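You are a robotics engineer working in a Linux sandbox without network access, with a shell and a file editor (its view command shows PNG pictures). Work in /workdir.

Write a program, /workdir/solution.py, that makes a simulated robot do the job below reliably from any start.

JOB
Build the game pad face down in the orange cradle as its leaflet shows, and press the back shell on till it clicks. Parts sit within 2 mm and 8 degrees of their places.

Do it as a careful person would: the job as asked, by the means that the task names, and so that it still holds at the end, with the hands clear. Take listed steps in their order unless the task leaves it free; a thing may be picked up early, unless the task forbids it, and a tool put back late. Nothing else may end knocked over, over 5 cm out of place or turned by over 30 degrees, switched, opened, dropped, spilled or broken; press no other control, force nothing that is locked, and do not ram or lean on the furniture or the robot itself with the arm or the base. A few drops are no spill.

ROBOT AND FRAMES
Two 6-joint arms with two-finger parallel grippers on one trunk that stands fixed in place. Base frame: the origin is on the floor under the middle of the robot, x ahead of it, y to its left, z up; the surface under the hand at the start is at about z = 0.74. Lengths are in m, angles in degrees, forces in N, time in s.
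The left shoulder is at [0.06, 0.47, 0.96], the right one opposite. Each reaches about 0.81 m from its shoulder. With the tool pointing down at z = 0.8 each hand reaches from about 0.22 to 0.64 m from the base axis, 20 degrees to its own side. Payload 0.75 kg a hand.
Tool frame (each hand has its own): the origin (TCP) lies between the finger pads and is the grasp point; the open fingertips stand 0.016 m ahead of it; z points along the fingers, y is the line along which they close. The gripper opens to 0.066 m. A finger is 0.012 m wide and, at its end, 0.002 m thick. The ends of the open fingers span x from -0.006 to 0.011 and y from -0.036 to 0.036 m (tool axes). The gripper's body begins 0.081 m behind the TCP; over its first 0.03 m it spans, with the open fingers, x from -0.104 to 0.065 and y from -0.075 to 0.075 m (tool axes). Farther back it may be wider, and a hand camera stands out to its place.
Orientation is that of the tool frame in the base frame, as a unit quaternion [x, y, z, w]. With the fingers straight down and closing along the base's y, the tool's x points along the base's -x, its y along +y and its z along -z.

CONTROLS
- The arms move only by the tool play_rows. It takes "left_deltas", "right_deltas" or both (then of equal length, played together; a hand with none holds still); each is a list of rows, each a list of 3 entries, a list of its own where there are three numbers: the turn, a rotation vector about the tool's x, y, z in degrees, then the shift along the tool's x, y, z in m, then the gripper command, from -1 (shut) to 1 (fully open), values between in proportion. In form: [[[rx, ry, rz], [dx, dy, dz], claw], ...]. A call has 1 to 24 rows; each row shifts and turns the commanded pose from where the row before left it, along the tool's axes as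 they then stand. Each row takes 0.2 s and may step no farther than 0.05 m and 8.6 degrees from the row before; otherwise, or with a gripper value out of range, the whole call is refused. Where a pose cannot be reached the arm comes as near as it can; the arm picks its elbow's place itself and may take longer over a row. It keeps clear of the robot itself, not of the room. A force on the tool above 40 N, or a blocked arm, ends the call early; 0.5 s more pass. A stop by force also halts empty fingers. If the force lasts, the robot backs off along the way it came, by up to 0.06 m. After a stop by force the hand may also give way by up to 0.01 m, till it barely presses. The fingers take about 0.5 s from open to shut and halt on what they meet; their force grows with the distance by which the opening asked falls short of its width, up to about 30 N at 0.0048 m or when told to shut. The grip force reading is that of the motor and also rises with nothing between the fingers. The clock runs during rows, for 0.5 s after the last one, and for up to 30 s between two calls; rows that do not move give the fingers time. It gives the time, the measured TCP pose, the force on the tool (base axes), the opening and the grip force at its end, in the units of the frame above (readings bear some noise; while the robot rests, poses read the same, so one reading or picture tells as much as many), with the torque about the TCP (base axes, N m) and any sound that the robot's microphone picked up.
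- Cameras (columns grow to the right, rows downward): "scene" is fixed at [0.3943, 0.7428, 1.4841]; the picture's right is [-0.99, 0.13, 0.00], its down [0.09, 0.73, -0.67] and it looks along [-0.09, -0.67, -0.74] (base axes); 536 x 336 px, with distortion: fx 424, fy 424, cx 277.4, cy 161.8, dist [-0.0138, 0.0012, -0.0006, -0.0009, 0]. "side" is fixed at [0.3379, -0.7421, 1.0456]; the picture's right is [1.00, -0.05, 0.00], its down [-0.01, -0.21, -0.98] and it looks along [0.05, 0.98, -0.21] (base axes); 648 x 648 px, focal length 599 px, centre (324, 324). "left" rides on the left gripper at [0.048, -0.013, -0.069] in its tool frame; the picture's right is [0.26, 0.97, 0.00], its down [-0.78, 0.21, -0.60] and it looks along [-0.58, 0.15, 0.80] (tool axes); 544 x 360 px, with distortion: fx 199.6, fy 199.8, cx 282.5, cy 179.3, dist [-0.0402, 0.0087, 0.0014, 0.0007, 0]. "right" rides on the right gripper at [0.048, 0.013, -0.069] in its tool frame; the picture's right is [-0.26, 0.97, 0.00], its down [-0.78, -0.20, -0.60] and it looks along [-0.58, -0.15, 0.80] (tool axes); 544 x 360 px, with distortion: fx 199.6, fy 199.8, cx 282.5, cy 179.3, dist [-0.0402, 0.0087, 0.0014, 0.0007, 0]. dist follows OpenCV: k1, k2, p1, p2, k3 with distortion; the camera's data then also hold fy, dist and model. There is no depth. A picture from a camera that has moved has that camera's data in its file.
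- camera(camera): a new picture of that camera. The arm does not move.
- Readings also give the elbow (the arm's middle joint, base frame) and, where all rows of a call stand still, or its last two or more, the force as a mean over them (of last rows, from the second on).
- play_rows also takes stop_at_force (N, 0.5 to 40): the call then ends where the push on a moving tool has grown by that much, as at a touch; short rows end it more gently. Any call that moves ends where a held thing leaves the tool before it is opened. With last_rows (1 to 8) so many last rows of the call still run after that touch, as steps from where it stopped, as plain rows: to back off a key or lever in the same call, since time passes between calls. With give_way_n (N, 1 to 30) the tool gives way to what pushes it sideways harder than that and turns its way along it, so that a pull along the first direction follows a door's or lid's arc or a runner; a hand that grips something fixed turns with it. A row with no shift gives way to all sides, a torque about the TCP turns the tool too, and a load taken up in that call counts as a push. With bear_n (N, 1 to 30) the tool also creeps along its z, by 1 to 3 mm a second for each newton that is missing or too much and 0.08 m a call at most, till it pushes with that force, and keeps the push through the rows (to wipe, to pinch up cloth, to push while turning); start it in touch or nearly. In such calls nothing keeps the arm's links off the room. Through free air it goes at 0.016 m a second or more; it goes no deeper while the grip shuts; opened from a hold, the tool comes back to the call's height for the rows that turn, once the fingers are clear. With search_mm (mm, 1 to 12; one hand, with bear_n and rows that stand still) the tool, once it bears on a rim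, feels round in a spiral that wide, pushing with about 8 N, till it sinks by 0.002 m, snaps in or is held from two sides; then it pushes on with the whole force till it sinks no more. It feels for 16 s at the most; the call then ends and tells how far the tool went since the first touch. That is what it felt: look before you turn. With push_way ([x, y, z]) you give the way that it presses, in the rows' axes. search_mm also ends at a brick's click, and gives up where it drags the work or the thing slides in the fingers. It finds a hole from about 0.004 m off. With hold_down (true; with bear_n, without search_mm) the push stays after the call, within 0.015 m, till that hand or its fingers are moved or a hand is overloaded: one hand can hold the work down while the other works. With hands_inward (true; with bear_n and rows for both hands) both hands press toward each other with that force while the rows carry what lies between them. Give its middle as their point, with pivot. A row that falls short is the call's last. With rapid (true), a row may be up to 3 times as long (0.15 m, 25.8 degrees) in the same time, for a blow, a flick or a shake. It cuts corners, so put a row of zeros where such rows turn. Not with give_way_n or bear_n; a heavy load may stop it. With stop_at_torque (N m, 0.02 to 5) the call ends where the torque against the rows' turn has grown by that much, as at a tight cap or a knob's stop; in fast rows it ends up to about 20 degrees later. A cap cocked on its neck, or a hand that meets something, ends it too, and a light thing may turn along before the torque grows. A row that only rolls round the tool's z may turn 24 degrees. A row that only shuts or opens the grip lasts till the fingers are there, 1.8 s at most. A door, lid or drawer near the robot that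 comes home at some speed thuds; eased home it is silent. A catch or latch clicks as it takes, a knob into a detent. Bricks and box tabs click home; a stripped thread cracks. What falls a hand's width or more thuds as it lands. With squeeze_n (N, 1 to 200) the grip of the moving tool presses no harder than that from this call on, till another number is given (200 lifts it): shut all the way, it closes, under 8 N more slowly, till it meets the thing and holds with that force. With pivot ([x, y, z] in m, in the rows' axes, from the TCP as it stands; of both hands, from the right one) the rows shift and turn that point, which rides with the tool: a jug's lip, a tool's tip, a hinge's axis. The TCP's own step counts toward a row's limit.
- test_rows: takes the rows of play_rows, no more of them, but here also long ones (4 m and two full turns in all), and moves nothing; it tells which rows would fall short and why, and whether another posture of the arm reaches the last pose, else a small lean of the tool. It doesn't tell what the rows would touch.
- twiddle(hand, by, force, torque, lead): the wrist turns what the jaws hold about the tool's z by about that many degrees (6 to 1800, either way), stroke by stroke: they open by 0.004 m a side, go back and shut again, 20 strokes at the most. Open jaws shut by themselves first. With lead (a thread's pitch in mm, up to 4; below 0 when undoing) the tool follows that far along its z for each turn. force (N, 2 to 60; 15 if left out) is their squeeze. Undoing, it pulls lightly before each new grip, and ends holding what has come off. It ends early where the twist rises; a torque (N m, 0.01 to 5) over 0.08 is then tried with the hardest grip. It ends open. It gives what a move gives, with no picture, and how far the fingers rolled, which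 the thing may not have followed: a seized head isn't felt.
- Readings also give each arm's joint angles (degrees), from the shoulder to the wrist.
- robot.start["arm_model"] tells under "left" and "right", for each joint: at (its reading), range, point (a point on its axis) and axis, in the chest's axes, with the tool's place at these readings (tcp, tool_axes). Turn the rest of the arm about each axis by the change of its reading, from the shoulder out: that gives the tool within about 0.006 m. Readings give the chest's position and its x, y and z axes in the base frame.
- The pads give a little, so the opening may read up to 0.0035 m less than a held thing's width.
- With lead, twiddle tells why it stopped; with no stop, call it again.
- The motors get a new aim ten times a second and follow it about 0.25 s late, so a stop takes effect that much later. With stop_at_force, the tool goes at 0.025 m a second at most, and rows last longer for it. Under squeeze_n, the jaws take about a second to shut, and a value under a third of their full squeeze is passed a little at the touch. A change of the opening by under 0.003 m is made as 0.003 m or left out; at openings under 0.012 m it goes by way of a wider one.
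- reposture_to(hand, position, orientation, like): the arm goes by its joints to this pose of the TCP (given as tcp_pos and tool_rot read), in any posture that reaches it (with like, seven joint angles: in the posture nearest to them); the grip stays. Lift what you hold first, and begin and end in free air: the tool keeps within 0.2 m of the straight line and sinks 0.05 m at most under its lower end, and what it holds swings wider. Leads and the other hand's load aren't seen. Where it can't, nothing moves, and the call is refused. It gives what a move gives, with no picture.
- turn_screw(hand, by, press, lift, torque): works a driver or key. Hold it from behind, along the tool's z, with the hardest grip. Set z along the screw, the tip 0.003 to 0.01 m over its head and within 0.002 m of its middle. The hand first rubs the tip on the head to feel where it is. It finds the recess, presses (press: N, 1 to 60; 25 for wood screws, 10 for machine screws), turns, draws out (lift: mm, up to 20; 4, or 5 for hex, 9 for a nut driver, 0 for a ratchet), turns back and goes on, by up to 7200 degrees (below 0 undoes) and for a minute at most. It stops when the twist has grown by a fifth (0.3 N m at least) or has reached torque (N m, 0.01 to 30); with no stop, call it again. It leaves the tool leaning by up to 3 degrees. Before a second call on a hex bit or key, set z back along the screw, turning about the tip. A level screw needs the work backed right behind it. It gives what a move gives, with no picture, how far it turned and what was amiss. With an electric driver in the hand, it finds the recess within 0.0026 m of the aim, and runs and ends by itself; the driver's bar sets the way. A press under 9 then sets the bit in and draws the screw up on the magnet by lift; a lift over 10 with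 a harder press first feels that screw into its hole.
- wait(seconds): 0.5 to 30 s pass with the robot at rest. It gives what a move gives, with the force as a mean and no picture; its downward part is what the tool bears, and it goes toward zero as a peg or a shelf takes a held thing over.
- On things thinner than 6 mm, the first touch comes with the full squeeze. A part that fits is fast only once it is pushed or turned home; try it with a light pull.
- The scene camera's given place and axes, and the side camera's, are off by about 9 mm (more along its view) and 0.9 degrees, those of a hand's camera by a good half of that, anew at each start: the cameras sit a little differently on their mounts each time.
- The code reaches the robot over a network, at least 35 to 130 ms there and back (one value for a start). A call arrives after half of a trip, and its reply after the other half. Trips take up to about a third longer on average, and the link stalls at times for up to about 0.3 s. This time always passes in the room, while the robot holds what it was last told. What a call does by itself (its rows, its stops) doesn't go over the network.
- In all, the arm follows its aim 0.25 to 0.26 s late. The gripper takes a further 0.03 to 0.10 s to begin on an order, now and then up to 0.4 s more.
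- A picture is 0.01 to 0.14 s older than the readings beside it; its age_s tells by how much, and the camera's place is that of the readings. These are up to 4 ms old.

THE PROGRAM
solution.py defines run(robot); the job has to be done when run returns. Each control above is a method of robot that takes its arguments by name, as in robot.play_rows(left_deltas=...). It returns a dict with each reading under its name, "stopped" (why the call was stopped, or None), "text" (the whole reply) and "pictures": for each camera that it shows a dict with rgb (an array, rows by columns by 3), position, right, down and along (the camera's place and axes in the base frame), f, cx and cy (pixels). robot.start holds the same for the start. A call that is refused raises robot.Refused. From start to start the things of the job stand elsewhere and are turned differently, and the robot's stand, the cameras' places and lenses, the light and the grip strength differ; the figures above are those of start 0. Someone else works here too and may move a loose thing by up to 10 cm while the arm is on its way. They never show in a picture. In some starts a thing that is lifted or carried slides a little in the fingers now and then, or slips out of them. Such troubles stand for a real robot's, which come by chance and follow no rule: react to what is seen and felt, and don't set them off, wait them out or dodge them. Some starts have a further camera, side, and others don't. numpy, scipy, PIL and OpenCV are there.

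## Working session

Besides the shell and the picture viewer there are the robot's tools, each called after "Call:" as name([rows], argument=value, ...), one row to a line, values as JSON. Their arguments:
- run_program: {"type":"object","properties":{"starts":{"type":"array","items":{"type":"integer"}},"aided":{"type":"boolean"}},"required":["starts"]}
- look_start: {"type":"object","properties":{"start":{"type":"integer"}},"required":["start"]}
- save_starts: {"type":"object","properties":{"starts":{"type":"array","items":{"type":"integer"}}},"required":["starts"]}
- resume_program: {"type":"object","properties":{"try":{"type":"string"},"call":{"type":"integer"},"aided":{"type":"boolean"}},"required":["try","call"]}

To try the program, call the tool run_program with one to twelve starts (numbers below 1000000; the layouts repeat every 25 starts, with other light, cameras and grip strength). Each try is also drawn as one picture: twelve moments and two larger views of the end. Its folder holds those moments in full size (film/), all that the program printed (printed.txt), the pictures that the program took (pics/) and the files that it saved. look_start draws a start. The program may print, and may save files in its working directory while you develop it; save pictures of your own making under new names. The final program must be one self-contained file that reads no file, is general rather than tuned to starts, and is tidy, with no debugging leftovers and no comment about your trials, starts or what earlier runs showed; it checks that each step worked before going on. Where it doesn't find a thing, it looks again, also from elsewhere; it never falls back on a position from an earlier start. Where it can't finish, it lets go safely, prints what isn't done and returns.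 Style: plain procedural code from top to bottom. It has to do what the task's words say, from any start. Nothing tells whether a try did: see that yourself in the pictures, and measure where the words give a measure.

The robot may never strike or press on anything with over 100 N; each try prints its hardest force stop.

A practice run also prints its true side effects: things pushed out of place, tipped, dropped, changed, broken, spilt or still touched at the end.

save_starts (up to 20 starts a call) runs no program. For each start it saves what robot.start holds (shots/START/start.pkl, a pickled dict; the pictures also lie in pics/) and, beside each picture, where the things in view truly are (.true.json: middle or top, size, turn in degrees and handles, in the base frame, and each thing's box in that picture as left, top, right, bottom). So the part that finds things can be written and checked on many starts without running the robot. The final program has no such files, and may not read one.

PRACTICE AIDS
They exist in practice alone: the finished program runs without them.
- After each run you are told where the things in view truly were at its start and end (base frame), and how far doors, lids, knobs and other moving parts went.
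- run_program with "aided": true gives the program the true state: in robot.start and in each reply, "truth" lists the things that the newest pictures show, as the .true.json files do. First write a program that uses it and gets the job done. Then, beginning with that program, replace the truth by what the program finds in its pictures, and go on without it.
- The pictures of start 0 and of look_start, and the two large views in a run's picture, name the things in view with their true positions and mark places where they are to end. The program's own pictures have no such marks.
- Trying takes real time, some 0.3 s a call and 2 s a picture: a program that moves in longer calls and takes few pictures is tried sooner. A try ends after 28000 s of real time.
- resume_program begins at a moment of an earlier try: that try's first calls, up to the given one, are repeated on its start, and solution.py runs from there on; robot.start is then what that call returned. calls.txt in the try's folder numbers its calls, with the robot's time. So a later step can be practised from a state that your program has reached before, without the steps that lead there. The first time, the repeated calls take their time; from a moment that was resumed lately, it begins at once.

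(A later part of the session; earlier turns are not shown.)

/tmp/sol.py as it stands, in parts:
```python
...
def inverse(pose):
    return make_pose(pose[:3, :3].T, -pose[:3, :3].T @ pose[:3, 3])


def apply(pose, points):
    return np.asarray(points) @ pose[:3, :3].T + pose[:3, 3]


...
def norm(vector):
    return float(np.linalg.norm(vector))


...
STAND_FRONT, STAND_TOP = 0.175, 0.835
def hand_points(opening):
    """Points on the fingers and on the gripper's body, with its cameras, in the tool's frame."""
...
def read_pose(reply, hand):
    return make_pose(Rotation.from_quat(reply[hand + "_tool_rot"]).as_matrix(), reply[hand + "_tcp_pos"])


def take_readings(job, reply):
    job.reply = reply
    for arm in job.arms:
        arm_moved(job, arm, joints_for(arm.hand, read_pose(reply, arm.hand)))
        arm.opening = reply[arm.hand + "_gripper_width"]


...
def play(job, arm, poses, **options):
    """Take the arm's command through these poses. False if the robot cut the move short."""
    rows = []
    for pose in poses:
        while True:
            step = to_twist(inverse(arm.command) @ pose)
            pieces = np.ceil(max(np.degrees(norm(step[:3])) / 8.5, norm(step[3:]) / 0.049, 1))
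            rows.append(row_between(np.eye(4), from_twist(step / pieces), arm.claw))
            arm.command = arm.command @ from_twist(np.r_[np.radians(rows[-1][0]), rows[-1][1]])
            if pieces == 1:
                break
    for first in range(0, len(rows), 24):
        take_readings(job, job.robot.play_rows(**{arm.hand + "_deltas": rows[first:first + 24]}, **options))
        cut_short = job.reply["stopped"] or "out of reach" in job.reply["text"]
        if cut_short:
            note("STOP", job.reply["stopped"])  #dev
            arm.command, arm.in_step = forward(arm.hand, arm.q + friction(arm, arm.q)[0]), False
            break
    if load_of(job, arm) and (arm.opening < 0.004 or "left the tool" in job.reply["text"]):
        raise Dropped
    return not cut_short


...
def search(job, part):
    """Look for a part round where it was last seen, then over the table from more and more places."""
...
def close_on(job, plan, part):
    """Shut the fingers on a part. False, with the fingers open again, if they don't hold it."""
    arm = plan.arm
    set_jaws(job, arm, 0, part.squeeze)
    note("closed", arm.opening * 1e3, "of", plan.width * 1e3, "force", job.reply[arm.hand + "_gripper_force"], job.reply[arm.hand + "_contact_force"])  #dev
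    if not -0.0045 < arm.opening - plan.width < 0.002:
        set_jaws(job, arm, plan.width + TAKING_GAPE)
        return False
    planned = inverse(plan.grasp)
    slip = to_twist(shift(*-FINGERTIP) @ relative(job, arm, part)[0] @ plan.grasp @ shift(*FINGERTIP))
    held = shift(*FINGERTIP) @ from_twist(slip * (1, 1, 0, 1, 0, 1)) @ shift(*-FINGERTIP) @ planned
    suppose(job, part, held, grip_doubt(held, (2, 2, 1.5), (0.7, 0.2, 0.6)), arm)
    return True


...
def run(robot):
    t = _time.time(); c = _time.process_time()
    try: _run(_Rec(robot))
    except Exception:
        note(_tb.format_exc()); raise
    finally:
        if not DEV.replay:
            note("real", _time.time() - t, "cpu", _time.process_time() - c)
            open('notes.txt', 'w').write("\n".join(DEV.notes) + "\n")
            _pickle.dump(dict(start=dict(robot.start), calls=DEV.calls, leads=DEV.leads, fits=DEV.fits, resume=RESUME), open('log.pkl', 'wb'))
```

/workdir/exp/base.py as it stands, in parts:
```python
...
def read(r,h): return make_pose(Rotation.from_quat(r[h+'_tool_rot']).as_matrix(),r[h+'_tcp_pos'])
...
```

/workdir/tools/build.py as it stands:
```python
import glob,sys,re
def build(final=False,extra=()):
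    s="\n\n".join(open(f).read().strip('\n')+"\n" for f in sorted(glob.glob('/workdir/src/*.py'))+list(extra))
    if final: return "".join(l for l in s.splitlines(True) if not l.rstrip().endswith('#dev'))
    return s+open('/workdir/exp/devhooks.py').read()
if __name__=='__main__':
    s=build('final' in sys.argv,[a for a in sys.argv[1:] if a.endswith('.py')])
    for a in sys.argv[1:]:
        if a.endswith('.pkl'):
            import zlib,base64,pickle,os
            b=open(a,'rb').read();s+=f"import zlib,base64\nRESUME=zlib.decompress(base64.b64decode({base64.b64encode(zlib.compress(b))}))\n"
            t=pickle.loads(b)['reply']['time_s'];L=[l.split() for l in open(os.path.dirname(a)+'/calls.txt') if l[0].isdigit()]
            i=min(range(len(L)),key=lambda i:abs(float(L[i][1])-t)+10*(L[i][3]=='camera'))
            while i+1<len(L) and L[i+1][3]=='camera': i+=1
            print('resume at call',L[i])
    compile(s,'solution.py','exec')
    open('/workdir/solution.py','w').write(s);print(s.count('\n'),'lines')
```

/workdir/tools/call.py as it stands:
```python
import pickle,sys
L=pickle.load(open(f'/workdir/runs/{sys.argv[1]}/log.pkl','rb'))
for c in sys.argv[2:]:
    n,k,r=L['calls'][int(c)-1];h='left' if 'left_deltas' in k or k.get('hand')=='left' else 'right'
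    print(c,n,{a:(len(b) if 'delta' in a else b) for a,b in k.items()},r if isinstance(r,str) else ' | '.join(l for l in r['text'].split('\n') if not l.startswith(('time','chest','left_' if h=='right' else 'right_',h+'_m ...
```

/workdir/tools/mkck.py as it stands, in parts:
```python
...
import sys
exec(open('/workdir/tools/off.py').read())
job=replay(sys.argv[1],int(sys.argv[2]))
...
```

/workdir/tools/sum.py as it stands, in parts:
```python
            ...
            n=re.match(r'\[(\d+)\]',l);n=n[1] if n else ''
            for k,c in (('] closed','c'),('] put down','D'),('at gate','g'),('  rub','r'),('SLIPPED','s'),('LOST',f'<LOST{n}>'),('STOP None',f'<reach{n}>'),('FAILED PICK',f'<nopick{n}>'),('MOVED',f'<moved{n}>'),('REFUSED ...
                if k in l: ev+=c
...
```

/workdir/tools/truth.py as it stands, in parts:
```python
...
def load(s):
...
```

```bash
cd /workdir && export OMP_NUM_THREADS=1 OPENBLAS_NUM_THREADS=1; cat > /tmp/st.py <<'E'
exec(open('/workdir/tools/off.py').read())
import re
rows=[]
for f in sorted(glob.glob('/workdir/runs/0[12][0-9]_*/log.pkl')):
    d=f.split('/')[3]
    if d[:3]<'019' or 'STOP None' not in open(f.replace('log.pkl','notes.txt')).read(): continue
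    L=pickle.load(open(f,'rb'))
    for c,(n,k,r) in enumerate(L['calls'],1):
        if n=='play_rows' and not isinstance(r,str) and 'out of reach' in r['text']:
            h='left' if 'left_deltas' in k else 'right';P=read_pose(r,h);o=r[h+'_gripper_width']
            hp=hand_points(o);pts=apply(P,hp);ds=np.hypot(*np.maximum(pts[:,::2]-(STAND_FRONT,STAND_TOP),0).T)
            # the slab's edge in the tool frame, nearest to the axis
            E=apply(inverse(P),[(STAND_FRONT,y,STAND_TOP) for y in np.arange(-.5,.5,.002)]);j=np.linalg.norm(E-(0,0,-.11),axis=1).argmin()
            print(d,c,h,re.search(r'\(row \d+: (.{0,36})',r['text'])[1],'op',round(o*1e3),'d',round(ds.min()*1e3),(hp[ds.argmin()]*1e3).round(),'edge',(E[j]*1e3).round(),'wrist',(apply(P,(0,0,-.2))*1e3).round(),r[h+'_contact_force'])
E
python /tmp/st.py | tr -s ' '; python tools/call.py 024_start215 359 360 362 363 | cut -c1-300
```

```text
019_start6 27 left joint 2 at its end (1 is at the shou op 57 d 258 [-35. 78. -73.] edge [-22. 335. -49.] wrist [511. 72. 977.] [1.9, -0.4, 1.0]
019_start6 29 left joint 2 at its end (1 is at the shou op 57 d 258 [ 0. 78. -73.] edge [-16. 335. -56.] wrist [511. 72. 969.] [1.2, -1.2, 0.4]
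023_start102 285 left the arm would meet the robot's body; op 14 d 26 [ 66. 25. -73.] edge [ 32. 1. -135.] wrist [144. 3. 901.] [-0.1, 2.7, 1.9]
024_start215 364 right the arm would meet the robot's body; op 46 d 4 [ 66. 25. -73.] edge [ 59. 3. -101.] wrist [192. 54. 949.] [-0.2, -2.0, -0.7]
026_start206 427 left the arm would meet the robot's body; op 23 d 0 [ 66. -25. -73.] edge [ 57. -4. -73.] wrist [105. -38. 956.] [-1.8, 7.7, 7.9]
026_start206 430 left the arm would meet the robot's body; op 23 d 0 [ 66. -25. -73.] edge [ 58. -2. -72.] wrist [104. -37. 956.] [-0.4, -0.2, 3.7]
026_start206 434 left the arm would meet the robot's body; op 23 d 0 [ 66. -25. -73.] edge [ 57. -2. -72.] wrist [104. -35. 956.] [-1.5, 1.1, 4.0]
026_start206 437 left the arm would meet the robot's body; op 23 d 0 [ 66. -25. -73.] edge [ 57. -2. -72.] wrist [105. -34. 956.] [0.4, -0.5, 3.8]
026_start206 443 right the arm would meet the robot's body; op 23 d 0 [ 66. 25. -73.] edge [ 46. 31. -77.] wrist [127. 40. 958.] [-2.1, -7.4, 7.3]
026_start206 446 right the arm would meet the robot's body; op 23 d 0 [ 66. 25. -73.] edge [ 47. 30. -77.] wrist [127. 38. 958.] [-0.5, -1.4, 5.1]
026_start206 450 right the arm would meet the robot's body; op 23 d 0 [ 66. -25. -73.] edge [ 52. -19. -79.] wrist [128. -70. 960.] [-0.9, -3.0, 7.5]
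026_start206 453 right the arm would meet the robot's body; op 23 d 0 [ 66. -25. -73.] edge [ 54. -20. -80.] wrist [130. -69. 960.] [-0.1, -1.9, 6.0]
026_start206 457 right the arm would meet the robot's body; op 23 d 0 [ 66. 25. -73.] edge [ 49. 30. -79.] wrist [131. 40. 957.] [-1.4, -6.2, 7.4]
026_start206 460 right the arm would meet the robot's body; op 23 d 0 [ 66. 25. -73.] edge [ 49. 30. -79.] wrist [131. 39. 958.] [-1.1, -1.5, 5.3]
359 camera {'camera': 'right'} taken
360 play_rows {'right_deltas': 5} right_tcp_pos: [0.2638, 0.0587, 0.7762] | right_contact_force: [-1.6, -5.4, 2.6] | right_gripper_width: 0.046 | right_joint angles: [76.4, 51.8, 0.0, 65.7, -25.7, 58.2, 86.3] | right joints allow a turn about the tool's z of: [40.0, 0.0]
362 play_rows {'right_deltas': 3} right_tcp_pos: [0.2685, 0.0585, 0.7653] | right_contact_force: [-1.9, -4.4, 0.7] | right_gripper_width: 0.046 | right_joint angles: [75.9, 53.2, 0.0, 65.0, -25.7, 57.3, 86.3] | right joints allow a turn about the tool's z of: [40.0, -40.0]
363 play_rows {'right_deltas': 2} right_tcp_pos: [0.2685, 0.0587, 0.7648] | right_contact_force: [-0.9, -5.9, 2.0] | right_gripper_width: 0.046 | right_joint angles: [75.9, 53.3, 0.0, 65.0, -25.7, 57.3, 86.3] | right joints allow a turn about the tool's z of: [40.0, -40.0]
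```

```bash
cd /workdir && wc -l src/*.py
```

```text
  134 src/a_kin.py
   60 src/b_mesh.py
  140 src/c_models.py
  268 src/d_vision.py
   93 src/e_belief.py
  321 src/f_seeing.py
  237 src/g_moving.py
  147 src/h_plan.py
  508 src/i_job.py
 1908 total
```

```bash
cd /workdir && cat src/i_job.py | head -480
```

```text
# ---------------------------------------------------------------- looking round

# Where a hand looks from: x, y toward its own side, z, and how far the tool leans back.
FIRST_ROUND = ((0.33, 0.15, 1.0, 15), (0.40, 0.2, 1.0, 12), (0.46, 0.15, 1.0, 2))
CLOSER_ROUND = ((0.52, 0.3, 0.94, -8), (0.40, 0.32, 0.93, 8), (0.28, 0.3, 0.93, 12), (0.27, 0.08, 0.92, 8),
                (0.35, 0.08, 0.92, 5), (0.42, 0.1, 0.92, 0), (0.5, 0.12, 0.92, -12))


def survey_pose(arm, x, y, z, lean):
    side = np.sign(SHOULDER[arm.hand][1])
    return shift(x, y * side, z) @ rot("y", lean) @ rot("z", -15 * side) @ DOWN


def survey_from(job, arm, spot):
    arm.claw = 1.0
    travel(job, arm, survey_pose(arm, *spot))
    view = look(job, arm)
    for part in sorted(job.parts, key=lambda part: (part.pose is None, -part.size.prod())):
        if part.pose is None:
            discover(job, view, part)
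        elif not part.done:
            track(job, view, part)
    note_mat(job, view)


def search(job, part):
    """Look for a part round where it was last seen, then over the table from more and more places."""
    arms = sorted(job.arms, key=lambda arm: arm.parked)
    for turn, distance in ((0, 0.19), (70, 0.14), (-70, 0.14)):
        if part.pose is None and part.missed:
            arm, spot = arms[0], part.missed[-1]
            arm.claw = 1.0
            like = shift(*spot[:2, 3], 0.88) @ rot("z", arm.q[0]) @ rot("y", -12) @ rot("z", turn) @ DOWN
            travel(job, arm, side_view(job, arm, spot[:3, 3] + 0.015 * UP, like, distance))
            view = look(job, arm)
            track(job, view, job.cradle)
            if not discover(job, view, part):
                recognise(job, view, part, spot, 0.025)
                part.sure = False
    for spots, arm in product((FIRST_ROUND, CLOSER_ROUND), arms):
        for spot in spots:
            if part.pose is None:
                survey_from(job, arm, spot)
    return part.pose is not None


def side_view(job, arm, middle, like, nearest=0.14):
    """A tool pose, turned about like this one, from which the camera sees a point closely and aslant."""
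    maps, points = obstacles(job, None), hand_points(WIDEST)
    fingers = apply(arm.eye, points)
    fingers /= np.linalg.norm(fingers, axis=1, keepdims=True)
    choices = []
    for bearing, distance, tip in product(range(0, 360, 20), nearest + np.array([0, 0.02, 0.04]), (0, -15, 15, -30, 30)):
        axes, way = like @ rot("y", tip), (rot("z", bearing) @ rot("y", 42))[:3, 2]
        pose = make_pose((axes @ inverse(arm.eye))[:3, :3], middle + distance * way) @ arm.eye
        ray = apply(arm.eye @ inverse(pose), middle) / distance
        if abs(ray[0]) < ray[2] and -0.6 < ray[1] / ray[2] < 0.35 and np.max(fingers @ ray) < np.cos(np.radians(14)):
            behind = job.bare[cells(middle - np.outer(np.arange(5, 45) * MM, way))]
            choices.append((strain(arm, shift(0, 0, -0.022) @ pose, points, maps) + 25 * distance + abs(tip) / 50
                            + norm(ray[:2]) - 2 * behind.mean() + bad_luck(job, pose), pose))
    cost, pose = min(choices, key=lambda choice: choice[0], default=(np.inf, None))
    return pose if cost < np.inf else like


def inspect(job, arm, part):
    """Look closely at a loose part. If it isn't where it was, seek it in the rest of the picture."""
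    view, spot = look(job, arm), spot_under(part)
    if not (part.sure and track(job, view, part, min(share_for(part), 0.62)) or recognise(job, view, part, spot)):
        part.sure = part.upset and not part.sure and track(job, view, part, share_for(part))
        if not part.sure:
            note("MOVED", part.name, truth_of(part))  #dev
            job.failed.append(where(arm))
            lose(job, part)
            discover(job, view, part)
    note_stumps(job, view)
    return part.pose is not None


# ---------------------------------------------------------------- picking up

def hover_over(job, part):
    """Bring a hand over a part, with the part in plain view there. Gives the plan for taking it, or None."""
    arm, job.stumps[:] = None, False
    for _ in range(6):
        plan = make_plan(job, part)
        if plan is None:
            return None
        hover = where(part) @ plan.grasp @ shift(0, 0, -0.04)
        if (plan.arm is arm and part.sure and angle_between(hover, where(arm)) < 12
                and norm(hover[:3, 3] - where(arm)[:3, 3]) < 0.02 and arm.claw == claw_for(plan.width + TAKING_GAPE)):
            return plan
        arm = plan.arm
        if not part.sure and (part.size[0] < 0.1 or part.missed):
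            arm.claw = 1.0
            travel(job, arm, side_view(job, arm, middle_of(part), hover))
        else:
            if arm.claw != claw_for(plan.width + TAKING_GAPE):
                set_jaws(job, arm, plan.width + TAKING_GAPE)
            if not travel(job, arm, hover):
                job.failed.append(where(part) @ plan.grasp)
        if not inspect(job, arm, part):
            return None
    return None


def close_on(job, plan, part):
    """Shut the fingers on a part. False, with the fingers open again, if they don't hold it."""
    arm = plan.arm
    set_jaws(job, arm, 0, part.squeeze)
    note("closed", arm.opening * 1e3, "of", plan.width * 1e3, "force", job.reply[arm.hand + "_gripper_force"], job.reply[arm.hand + "_contact_force"])  #dev
    if not -0.0045 < arm.opening - plan.width < 0.002:
        set_jaws(job, arm, plan.width + TAKING_GAPE)
        return False
    planned = inverse(plan.grasp)
    slip = to_twist(shift(*-FINGERTIP) @ relative(job, arm, part)[0] @ plan.grasp @ shift(*FINGERTIP))
    held = shift(*FINGERTIP) @ from_twist(slip * (1, 1, 0, 1, 0, 1)) @ shift(*-FINGERTIP) @ planned
    suppose(job, part, held, grip_doubt(held, (2, 2, 1.5), (0.7, 0.2, 0.6)), arm)
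    return True


def grip_doubt(held, degrees, millimetres):
    """Covariance of a held part's pose, from how it may turn and slide between the fingertips."""
    change = adjoint(inverse(held) @ shift(*FINGERTIP - (0, 0, 0.002)))
    return change @ variance(degrees, millimetres) @ change.T


def pick_up(job, plan, part):
    """Take hold of a part and lift it a little. False, with the hand drawn back, if that fails."""
    arm, goal = plan.arm, where(part) @ plan.grasp
    top = max(apply(where(part), part.mesh.start)[:, 2].max(), TABLE_Z + STUMP_HEIGHT)
    nudge(job, arm, goal @ shift(0, 0, (top + 0.005 - tip_height(goal)) / goal[2, 2]))
    if track(job, look(job, arm), part, 0.45):
        goal, place = where(part) @ plan.grasp, footprint(job, part)
        sunk = TABLE_Z + 0.003 - tip_height(goal, arm.opening)
        gauge = make_gauge(shift(*FINGERTIP), (0.8, 1.5, 1.5), (1.0, 0.8, 1.0) if part.kind == "key" else 1.3)
        if settle(job, arm, shift(0, 0, max(sunk, 0)) @ goal, gauge, 5):
            if sunk > 0:
                nudge(job, arm, goal, touching=True)
                note("tips over table", (tip_height(where(arm)) - TABLE_Z) * 1e3, "part", height_over(part, shift(0, 0, TABLE_Z)), tilt_of(where(part)))  #dev
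            if close_on(job, plan, part):
                job.free |= place
                part.missed.clear()
                nudge(job, arm, shift(0, 0, 0.012) @ where(arm))
                watch_load(job, arm, part)
                return True
    note("FAILED PICK")  #dev
    job.failed += [goal, goal @ shift(*2 * FINGERTIP[:2], 0) @ rot("z", 180)]
    nudge(job, arm, goal @ shift(0, 0, -0.03))
    part.sure = False
    return False


# ---------------------------------------------------------------- putting down

def watch_load(job, arm, part):
    """Look at the assembly and at how the held part sits in the fingers."""
    view, base = look(job, arm), base_of(job, part)
    base.sure = track_loosely(job, view, base, arm.slot[-6:], variance(0.7, 2.5))
    loosen(job, part, grip_doubt(part.pose, (0.5, 1, 0.5), (0.15, 0.05, 0.15)))
    track_loosely(job, view, part, part.slot, grip_doubt(part.pose, (2, 6, 2), (2, 0.2, 2)))


def tool_for(part, pose, height=0.0):
    """The tool pose that holds a part so many millimetres over a pose."""
    return shift(0, 0, height * MM) @ pose @ inverse(part.pose)


def easiest_turn(job, arm, part, pose, limit):
    """Of the turns of a held part that look alike at this pose, the one of least strain; None if over the limit."""
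    maps, points = obstacles(job, part), hand_points(min(arm.opening + LEAVING_GAPE, WIDEST))
    costs = []
    for turn in alike_turns(part):
        tool = tool_for(part, pose @ turn)
        cost = strain(arm, tool, points, maps)
        if cost < limit:
            costs.append((cost + bad_luck(job, tool) + 0.002 * norm(joints_for(arm.hand, tool) - arm.q), turn))
    return min(costs, key=lambda entry: entry[0], default=(0, None))[1]


def load_gauge(part, play, height):
    """Gauge for a held part: within play (mm) sideways at its ends, within height (mm), and about level."""
    half = part.size / 2 / MM
    tilts = np.minimum(np.degrees(1.2 / half[1::-1]), 2.5)
    return make_gauge(part.pose, np.r_[tilts, min(np.degrees(1.4 * play / half[0]), 4)], (play, play, height))


def lower(job, arm, part, aim):
    """Lower a held part step by step. True if it has gone into its guides, False if something holds it up."""
    height = min(height_over(part, aim), part.gate + 0.5)
    while True:
        nudge(job, arm, tool_for(part, aim, max(height - 3, part.lowest)), touching=True)
        before, height = height, height_over(part, aim)
        note("   lower", to_twist(inverse(aim) @ where(part)) * _U, job.reply[arm.hand + "_contact_force"])  #dev
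        if height < part.let_go + 0.5 or height > before - 1:
            return height < part.inside


def feel_gate(job, part, seat):
    """The held part has come to rest on its guides: that tells its height better than the pictures do."""
    pose, matrix = relative(job, base_of(job, part), part)
    matrix, miss = pose[2:3, :3] @ matrix[3:], seat[2, 3] + (part.gate - 0.2) * MM - pose[2, 3]
    if miss ** 2 < 9 * (matrix @ job.doubt @ matrix.T).item() + MM ** 2:
        information = np.eye(1) / (0.5 * MM) ** 2
        correct(job, matrix, information, information[0] * miss, 0)


def feed_in(job, arm, part, seat):
    """Line a held part up, lower it, and feel for its guides where it rests on them. True once it is in them."""
    base = base_of(job, part)
    settle(job, arm, tool_for(part, where(base) @ seat, part.gate + 3), load_gauge(part, 1.5 * part.play, 2), 3)
    note("at gate", to_twist(inverse(where(base) @ seat) @ where(part)) * _U, truth_of(part))  #dev
    if lower(job, arm, part, where(base) @ seat):
        return True
    if part.kind == "key":
        feel_gate(job, part, seat)
    aim, outward = where(base) @ seat, rot("z", arm.q[0])[:3, 0] * MM
    level = height_over(part, aim)
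    for offset in (-0.7, -1.8, -0.5, 0.7, 1.9):
        rub(job, arm, tool_for(part, shift(*offset * outward) @ aim, level))
        note("   rub", to_twist(inverse(aim) @ where(part)) * _U, job.reply[arm.hand + "_contact_force"])  #dev
        if height_over(part, aim) < level - 0.8:
            if lower(job, arm, part, aim):
                return True
            level = height_over(part, aim)
    return False


def height_over(part, pose):
    return float(where(part)[2, 3] - pose[2, 3]) / MM


def let_go(job, arm, part, parent):
    """Open the fingers a little and draw the hand back. What stays caught on them is set back and freed."""
    attach(job, part, parent)
    low, opening = where(arm), arm.opening + LEAVING_GAPE + 0.5 * MM
    for _ in range(3):
        set_jaws(job, arm, opening)
        if job.reply[arm.hand + "_gripper_force"] > 3.5:
            note("STILL SQUEEZING")  #dev
            set_jaws(job, arm, opening + 0.003)
        nudge(job, arm, shift(0, 0, 0.015) @ where(arm) @ shift(0, 0, -0.015))
        set_jaws(job, arm, WIDEST)
        if arm.opening > 0.05:
            return
        note("WEDGED", arm.opening)  #dev
        opening = arm.opening - 0.004
        nudge(job, arm, shift(0, 0, 0.003) @ low, touching=True)


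def put_down(job, plan, part):
    """Set a held part down: at the planned spot, or at a free one near by, or else where it came from."""
    arm, spot = plan.arm, plan.start
    spots = sorted(free_spots(job, part, [yaw_of(where(part))]), key=lambda free: norm((free - where(part))[:2, 3]))
    for choice in ([] if plan.spot is None else [plan.spot]) + spots[:200:10]:
        turn = easiest_turn(job, arm, part, choice, 25 if choice is plan.spot else 8)
        if turn is not None:
            spot = choice @ turn
            break
    travel(job, arm, tool_for(part, spot, 12))
    watch_load(job, arm, part)
    nudge(job, arm, tool_for(part, spot, -1), touching=True)
    note("put down at", height_over(part, spot), truth_of(part))  #dev
    let_go(job, arm, part, None)
    part.sure = False


def put_in(job, plan, part):
    """Bring a held part into its seat and let go of it there. False, still holding it, if it won't go in."""
    arm, base = plan.arm, base_of(job, part)

    def seating_turn():
        return easiest_turn(job, arm, part, shift(0, 0, part.let_go * MM) @ where(base) @ part.seat, plan.strain + 8)

    turn = seating_turn()
    if turn is None:
        return False
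    seat = part.seat @ turn
    if part.size[0] > 0.1:
        aside = where(base)[:3, 1] * -0.045 * np.sign(where(base)[0, 1])
        travel(job, arm, shift(*aside) @ tool_for(part, where(base) @ seat, part.gate + 30))
        watch_load(job, arm, part)
        nudge(job, arm, tool_for(part, where(base) @ seat, part.gate + 20))
    else:
        travel(job, arm, tool_for(part, where(base) @ seat, part.gate + 22))
        watch_load(job, arm, part)
    for twist in (0, 1, -1, 0):
        twisted = seat @ rot("z", twist * np.degrees(2.4 * part.play * MM / max(part.size[0], 0.03)))
        nudge(job, arm, tool_for(part, where(base) @ twisted, part.gate + 7))
        watch_load(job, arm, part)
        if angle_between(part.pose, inverse(plan.grasp)) > 6 and seating_turn() is None:
            break
        entered = feed_in(job, arm, part, twisted)
        if base is job.shell:
            loosen(job, base, variance((0, 0, 0.3), (0.5, 0.5, 0)))
        if entered:
            let_go(job, arm, part, base)
            return True
        nudge(job, arm, shift(0, 0, 0.005) @ where(arm), touching=True)
        loosen(job, part, grip_doubt(part.pose, (0.5, 3, 0.5), (0.3, 0.05, 0.3)))
    job.failed.append(where(base) @ seat @ plan.grasp)
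    return False


def shows_hole(view, part):
    """Whether a picture is as dark as an empty hole where a key's top should be."""
    return (part.kind == "key"
            and colour_at(view, part, circle(5), part.size[2] / MM).sum() < 0.33 * sum(PAINT[part.paint]))


def check_seat(job, arm, part):
    """Look from the side at a part that was let go at its seat. It is done if it is seen lying in it."""
    base, seat, hand, part.done = base_of(job, part), part.seat, where(arm), False
    for turn in (0, -60 * np.sign(arm.q[5])):
        top = apply(where(base) @ seat, part.size * UP)
        travel(job, arm, side_view(job, arm, top, hand @ rot("z", turn), 0.2 if part.kind == "lid" else 0.14))
        view = look(job, arm)
        for height in (0, part.gate / 2, part.gate):
            suppose(job, part, shift(0, 0, height * MM) @ seat, variance((2, 2, 2), (0.5, 0.5, 1.5)), base)
            if height == 0:
                base.sure = track(job, view, job.cradle if part.kind == "lid" else base)
            part.sure = not shows_hole(view, part) and track(job, view, part)
            if part.sure:
                miss = to_twist(inverse(seat) @ part.pose)
                part.done = norm(miss[3:]) < 0.0016 and norm(miss[:2] * part.size[1::-1]) < 0.003
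                note("RESULT", part.name, part.done, miss * _U, truth_of(part))  #dev
                break
        if part.done:
            return True
    if not part.sure:
        note("RESULT", part.name, "unseen", truth_of(part))  #dev
        lose(job, part)
    return False


def touch_top(job, arm, part, x=0.0):
    """Set the shut fingers down on a part that lies in the assembly."""
    maps, points, top = obstacles(job, part), hand_points(0), apply(where(part), (x, 0, part.size[2]))
    poses = [make_pose((rot("z", arm.q[0]) @ rot("y", -lean) @ rot("z", turn) @ DOWN)[:3, :3], top) @ shift(*-FINGERTIP)
             for lean in range(0, 40, 5) for turn in (0, 90, -90)]
    pose = min(poses, key=lambda pose: strain(arm, pose, points, maps) + (tilt_of(DOWN @ pose) / 25) ** 2)
    arm.claw = -1.0
    travel(job, arm, shift(0, 0, 0.025) @ pose)
    track(job, look(job, arm), part if part.kind == "lid" else job.shell)
    pose = shift(*apply(where(part), (x, 0, part.size[2])) - top) @ pose
    nudge(job, arm, shift(0, 0, pose[2, 3] + FINGERTIP @ pose[2, :3] - tip_height(pose)) @ pose, touching=True)


def press_home(job, arm, lid):
    """Press on the back shell, harder and harder, until it clicks."""
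    for x in (0, -0.04, 0.04):
        touch_top(job, arm, lid, x)
        for force in (12, 18, 24, 30, 30):
            play(job, arm, [arm.command] * 8, bear_n=force, push_way=(-where(arm)[2, :3]).tolist())
            arm.in_step = False
            note("PRESS", x, force, job.reply[arm.hand + "_contact_force"], apply(inverse(where(lid)) @ where(arm), FINGERTIP) * 1e3)  #dev
            if "snap" in job.reply["text"] or "click" in job.reply["text"]:
                return True
    return False


def read_rings(job, arm):
    """Give each button the hole whose ring has its colour."""
    travel(job, arm, side_view(job, arm, apply(where(job.shell), (-0.045, 0, 0.009)), where(arm)))
    view = look(job, arm)
    track(job, view, job.shell)
    misfit = []
    for hole in BUTTON_HOLES:
        colour = colour_at(view, job.shell, circle(14.8, *hole), 9.1)
        misfit.append({paint: norm(tone(colour) - tone(PAINT[paint])) ** 2 for paint in BUTTON_COLOURS})
    order = min(permutations(BUTTON_COLOURS), key=lambda order: sum(ring[paint] for ring, paint in zip(misfit, order)))
    note("RINGS", order, np.array([list(ring.values()) for ring in misfit]).round(2).tolist())  #dev
    job.shell.mesh = make_mesh(front_shell_faces(order))
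    for part in job.parts:
        if part.name.endswith("button"):
            part.seat[:2, 3] = np.array(BUTTON_HOLES[order.index(part.paint)]) * MM


# ---------------------------------------------------------------- the job

MOST_TRIES = 14


def begin(robot):
    """Set up the two arms, the parts and the filter."""
    arms, parts = [], make_parts()
    for index, hand in enumerate(HANDS):
        reading = read_pose(robot.start, hand)
        arms.append(SimpleNamespace(
            kind="arm", hand=hand, slot=len(ARM_DOUBT) * index + np.arange(len(ARM_DOUBT)),
            errors=np.zeros(len(ARM_DOUBT)), q=joints_for(hand, reading), command=reading, in_step=False,
            parked=False, opening=robot.start[hand + "_gripper_width"], claw=1.0, eye_quality=-1.0,
            lead=LEAD.copy(), lead_doubt=np.diag(LEAD_DOUBT.ravel() ** 2), learnt_at=np.zeros(6)))
        calibrate_camera(arms[-1], robot.start["pictures"][hand])
    for index, part in enumerate(parts):
        part.slot = 2 * len(ARM_DOUBT) + 6 * index + np.arange(6)
    return SimpleNamespace(robot=robot, reply=robot.start, arms=arms, parts=parts, cradle=parts[0],
                           shell=parts[1], bare=np.zeros(MAP_SIZE, bool), free=np.zeros(MAP_SIZE, bool),
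                           stumps=np.zeros(MAP_SIZE, bool), failed=[], riders=[],
                           doubt=np.diag(np.r_[ARM_DOUBT, ARM_DOUBT, np.zeros(6 * len(parts))] ** 2))


def move_part(job, plan, part):
    """Carry out one plan. True if the part was let go at its seat."""
    try:
        if not pick_up(job, plan, part):
            return False
        if plan.spot is None and put_in(job, plan, part):
            return True
        put_down(job, plan, part)
    except Dropped:
        note("LOST", part.name, truth_of(part))  #dev
        let_go(job, plan.arm, part, None)
        if norm((where(part) - where(base_of(job, part)) @ part.seat)[:2, 3]) < 0.004:
            return True
        lose(job, part)
    return False


def review(job, arm, latest):
    """Look over the assembly again. What has left its seat is no longer done."""
    arm.claw = 1.0
    travel(job, arm, side_view(job, arm, middle_of(job.shell), survey_pose(arm, *FIRST_ROUND[-1]), 0.16))
    view, riders = look(job, arm), [part for part in job.parts if part.done and part.parent is job.shell]
    job.shell.sure = track(job, view, job.shell)
    unseen = [part for part in riders if shows_hole(view, part) or not track(job, view, part)]
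    note("REVIEW", job.shell.sure, [part.name for part in unseen if lies_open(job, part)])  #dev
    if job.shell.sure or check_seat(job, arm, job.shell):
        for part in unseen[::-1]:
            if lies_open(job, part):
                check_seat(job, arm, part)
        return
    job.riders = riders + [latest] * (not latest.done and (latest.pose is None or latest.parent is job.shell))
    for part in job.riders:
        part.done = False
        suppose(job, part, None, 0)


def lies_open(job, part):
    return clearance(height_map(job, part), apply(where(part), [part.size * UP])) > -MM


def restore_riders(job):
    """The front shell is back in the cradle: until they are looked at, take the parts it held to be in it."""
    while job.riders:
        part = job.riders.pop()
        part.done = True
        suppose(job, part, part.seat, variance(1, 0.5), job.shell)


def advance(job, part):
    """One try at bringing a part into its seat, or to a spot from which it can get there."""
    plan = hover_over(job, part)
    if plan is None:
        return
    if not (move_part(job, plan, part) and check_seat(job, plan.arm, part)):
        if plan.spot is None and part.kind in ("key", "pad", "board"):
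            review(job, plan.arm, part)
        return
    job.failed.clear()
    if part.kind == "lid":
        part.done = press_home(job, plan.arm, part)
    elif part is job.shell and not job.riders:
        read_rings(job, plan.arm)
    elif part is job.shell or still_to_do(job)[0].kind in ("pad", "board"):
        restore_riders(job)
        review(job, plan.arm, part)


def look_round(job):
    """Get a first view of the table with both hands. False if the cradle can't be found."""
    for arm, spot in product(job.arms[::-1], FIRST_ROUND):
        survey_from(job, arm, spot)
    if not search(job, job.cradle):
        return False
    if yaw_of(job.cradle.pose) > 0:
        job.shell.seat = job.shell.seat @ rot("z", 180)
    return True
```

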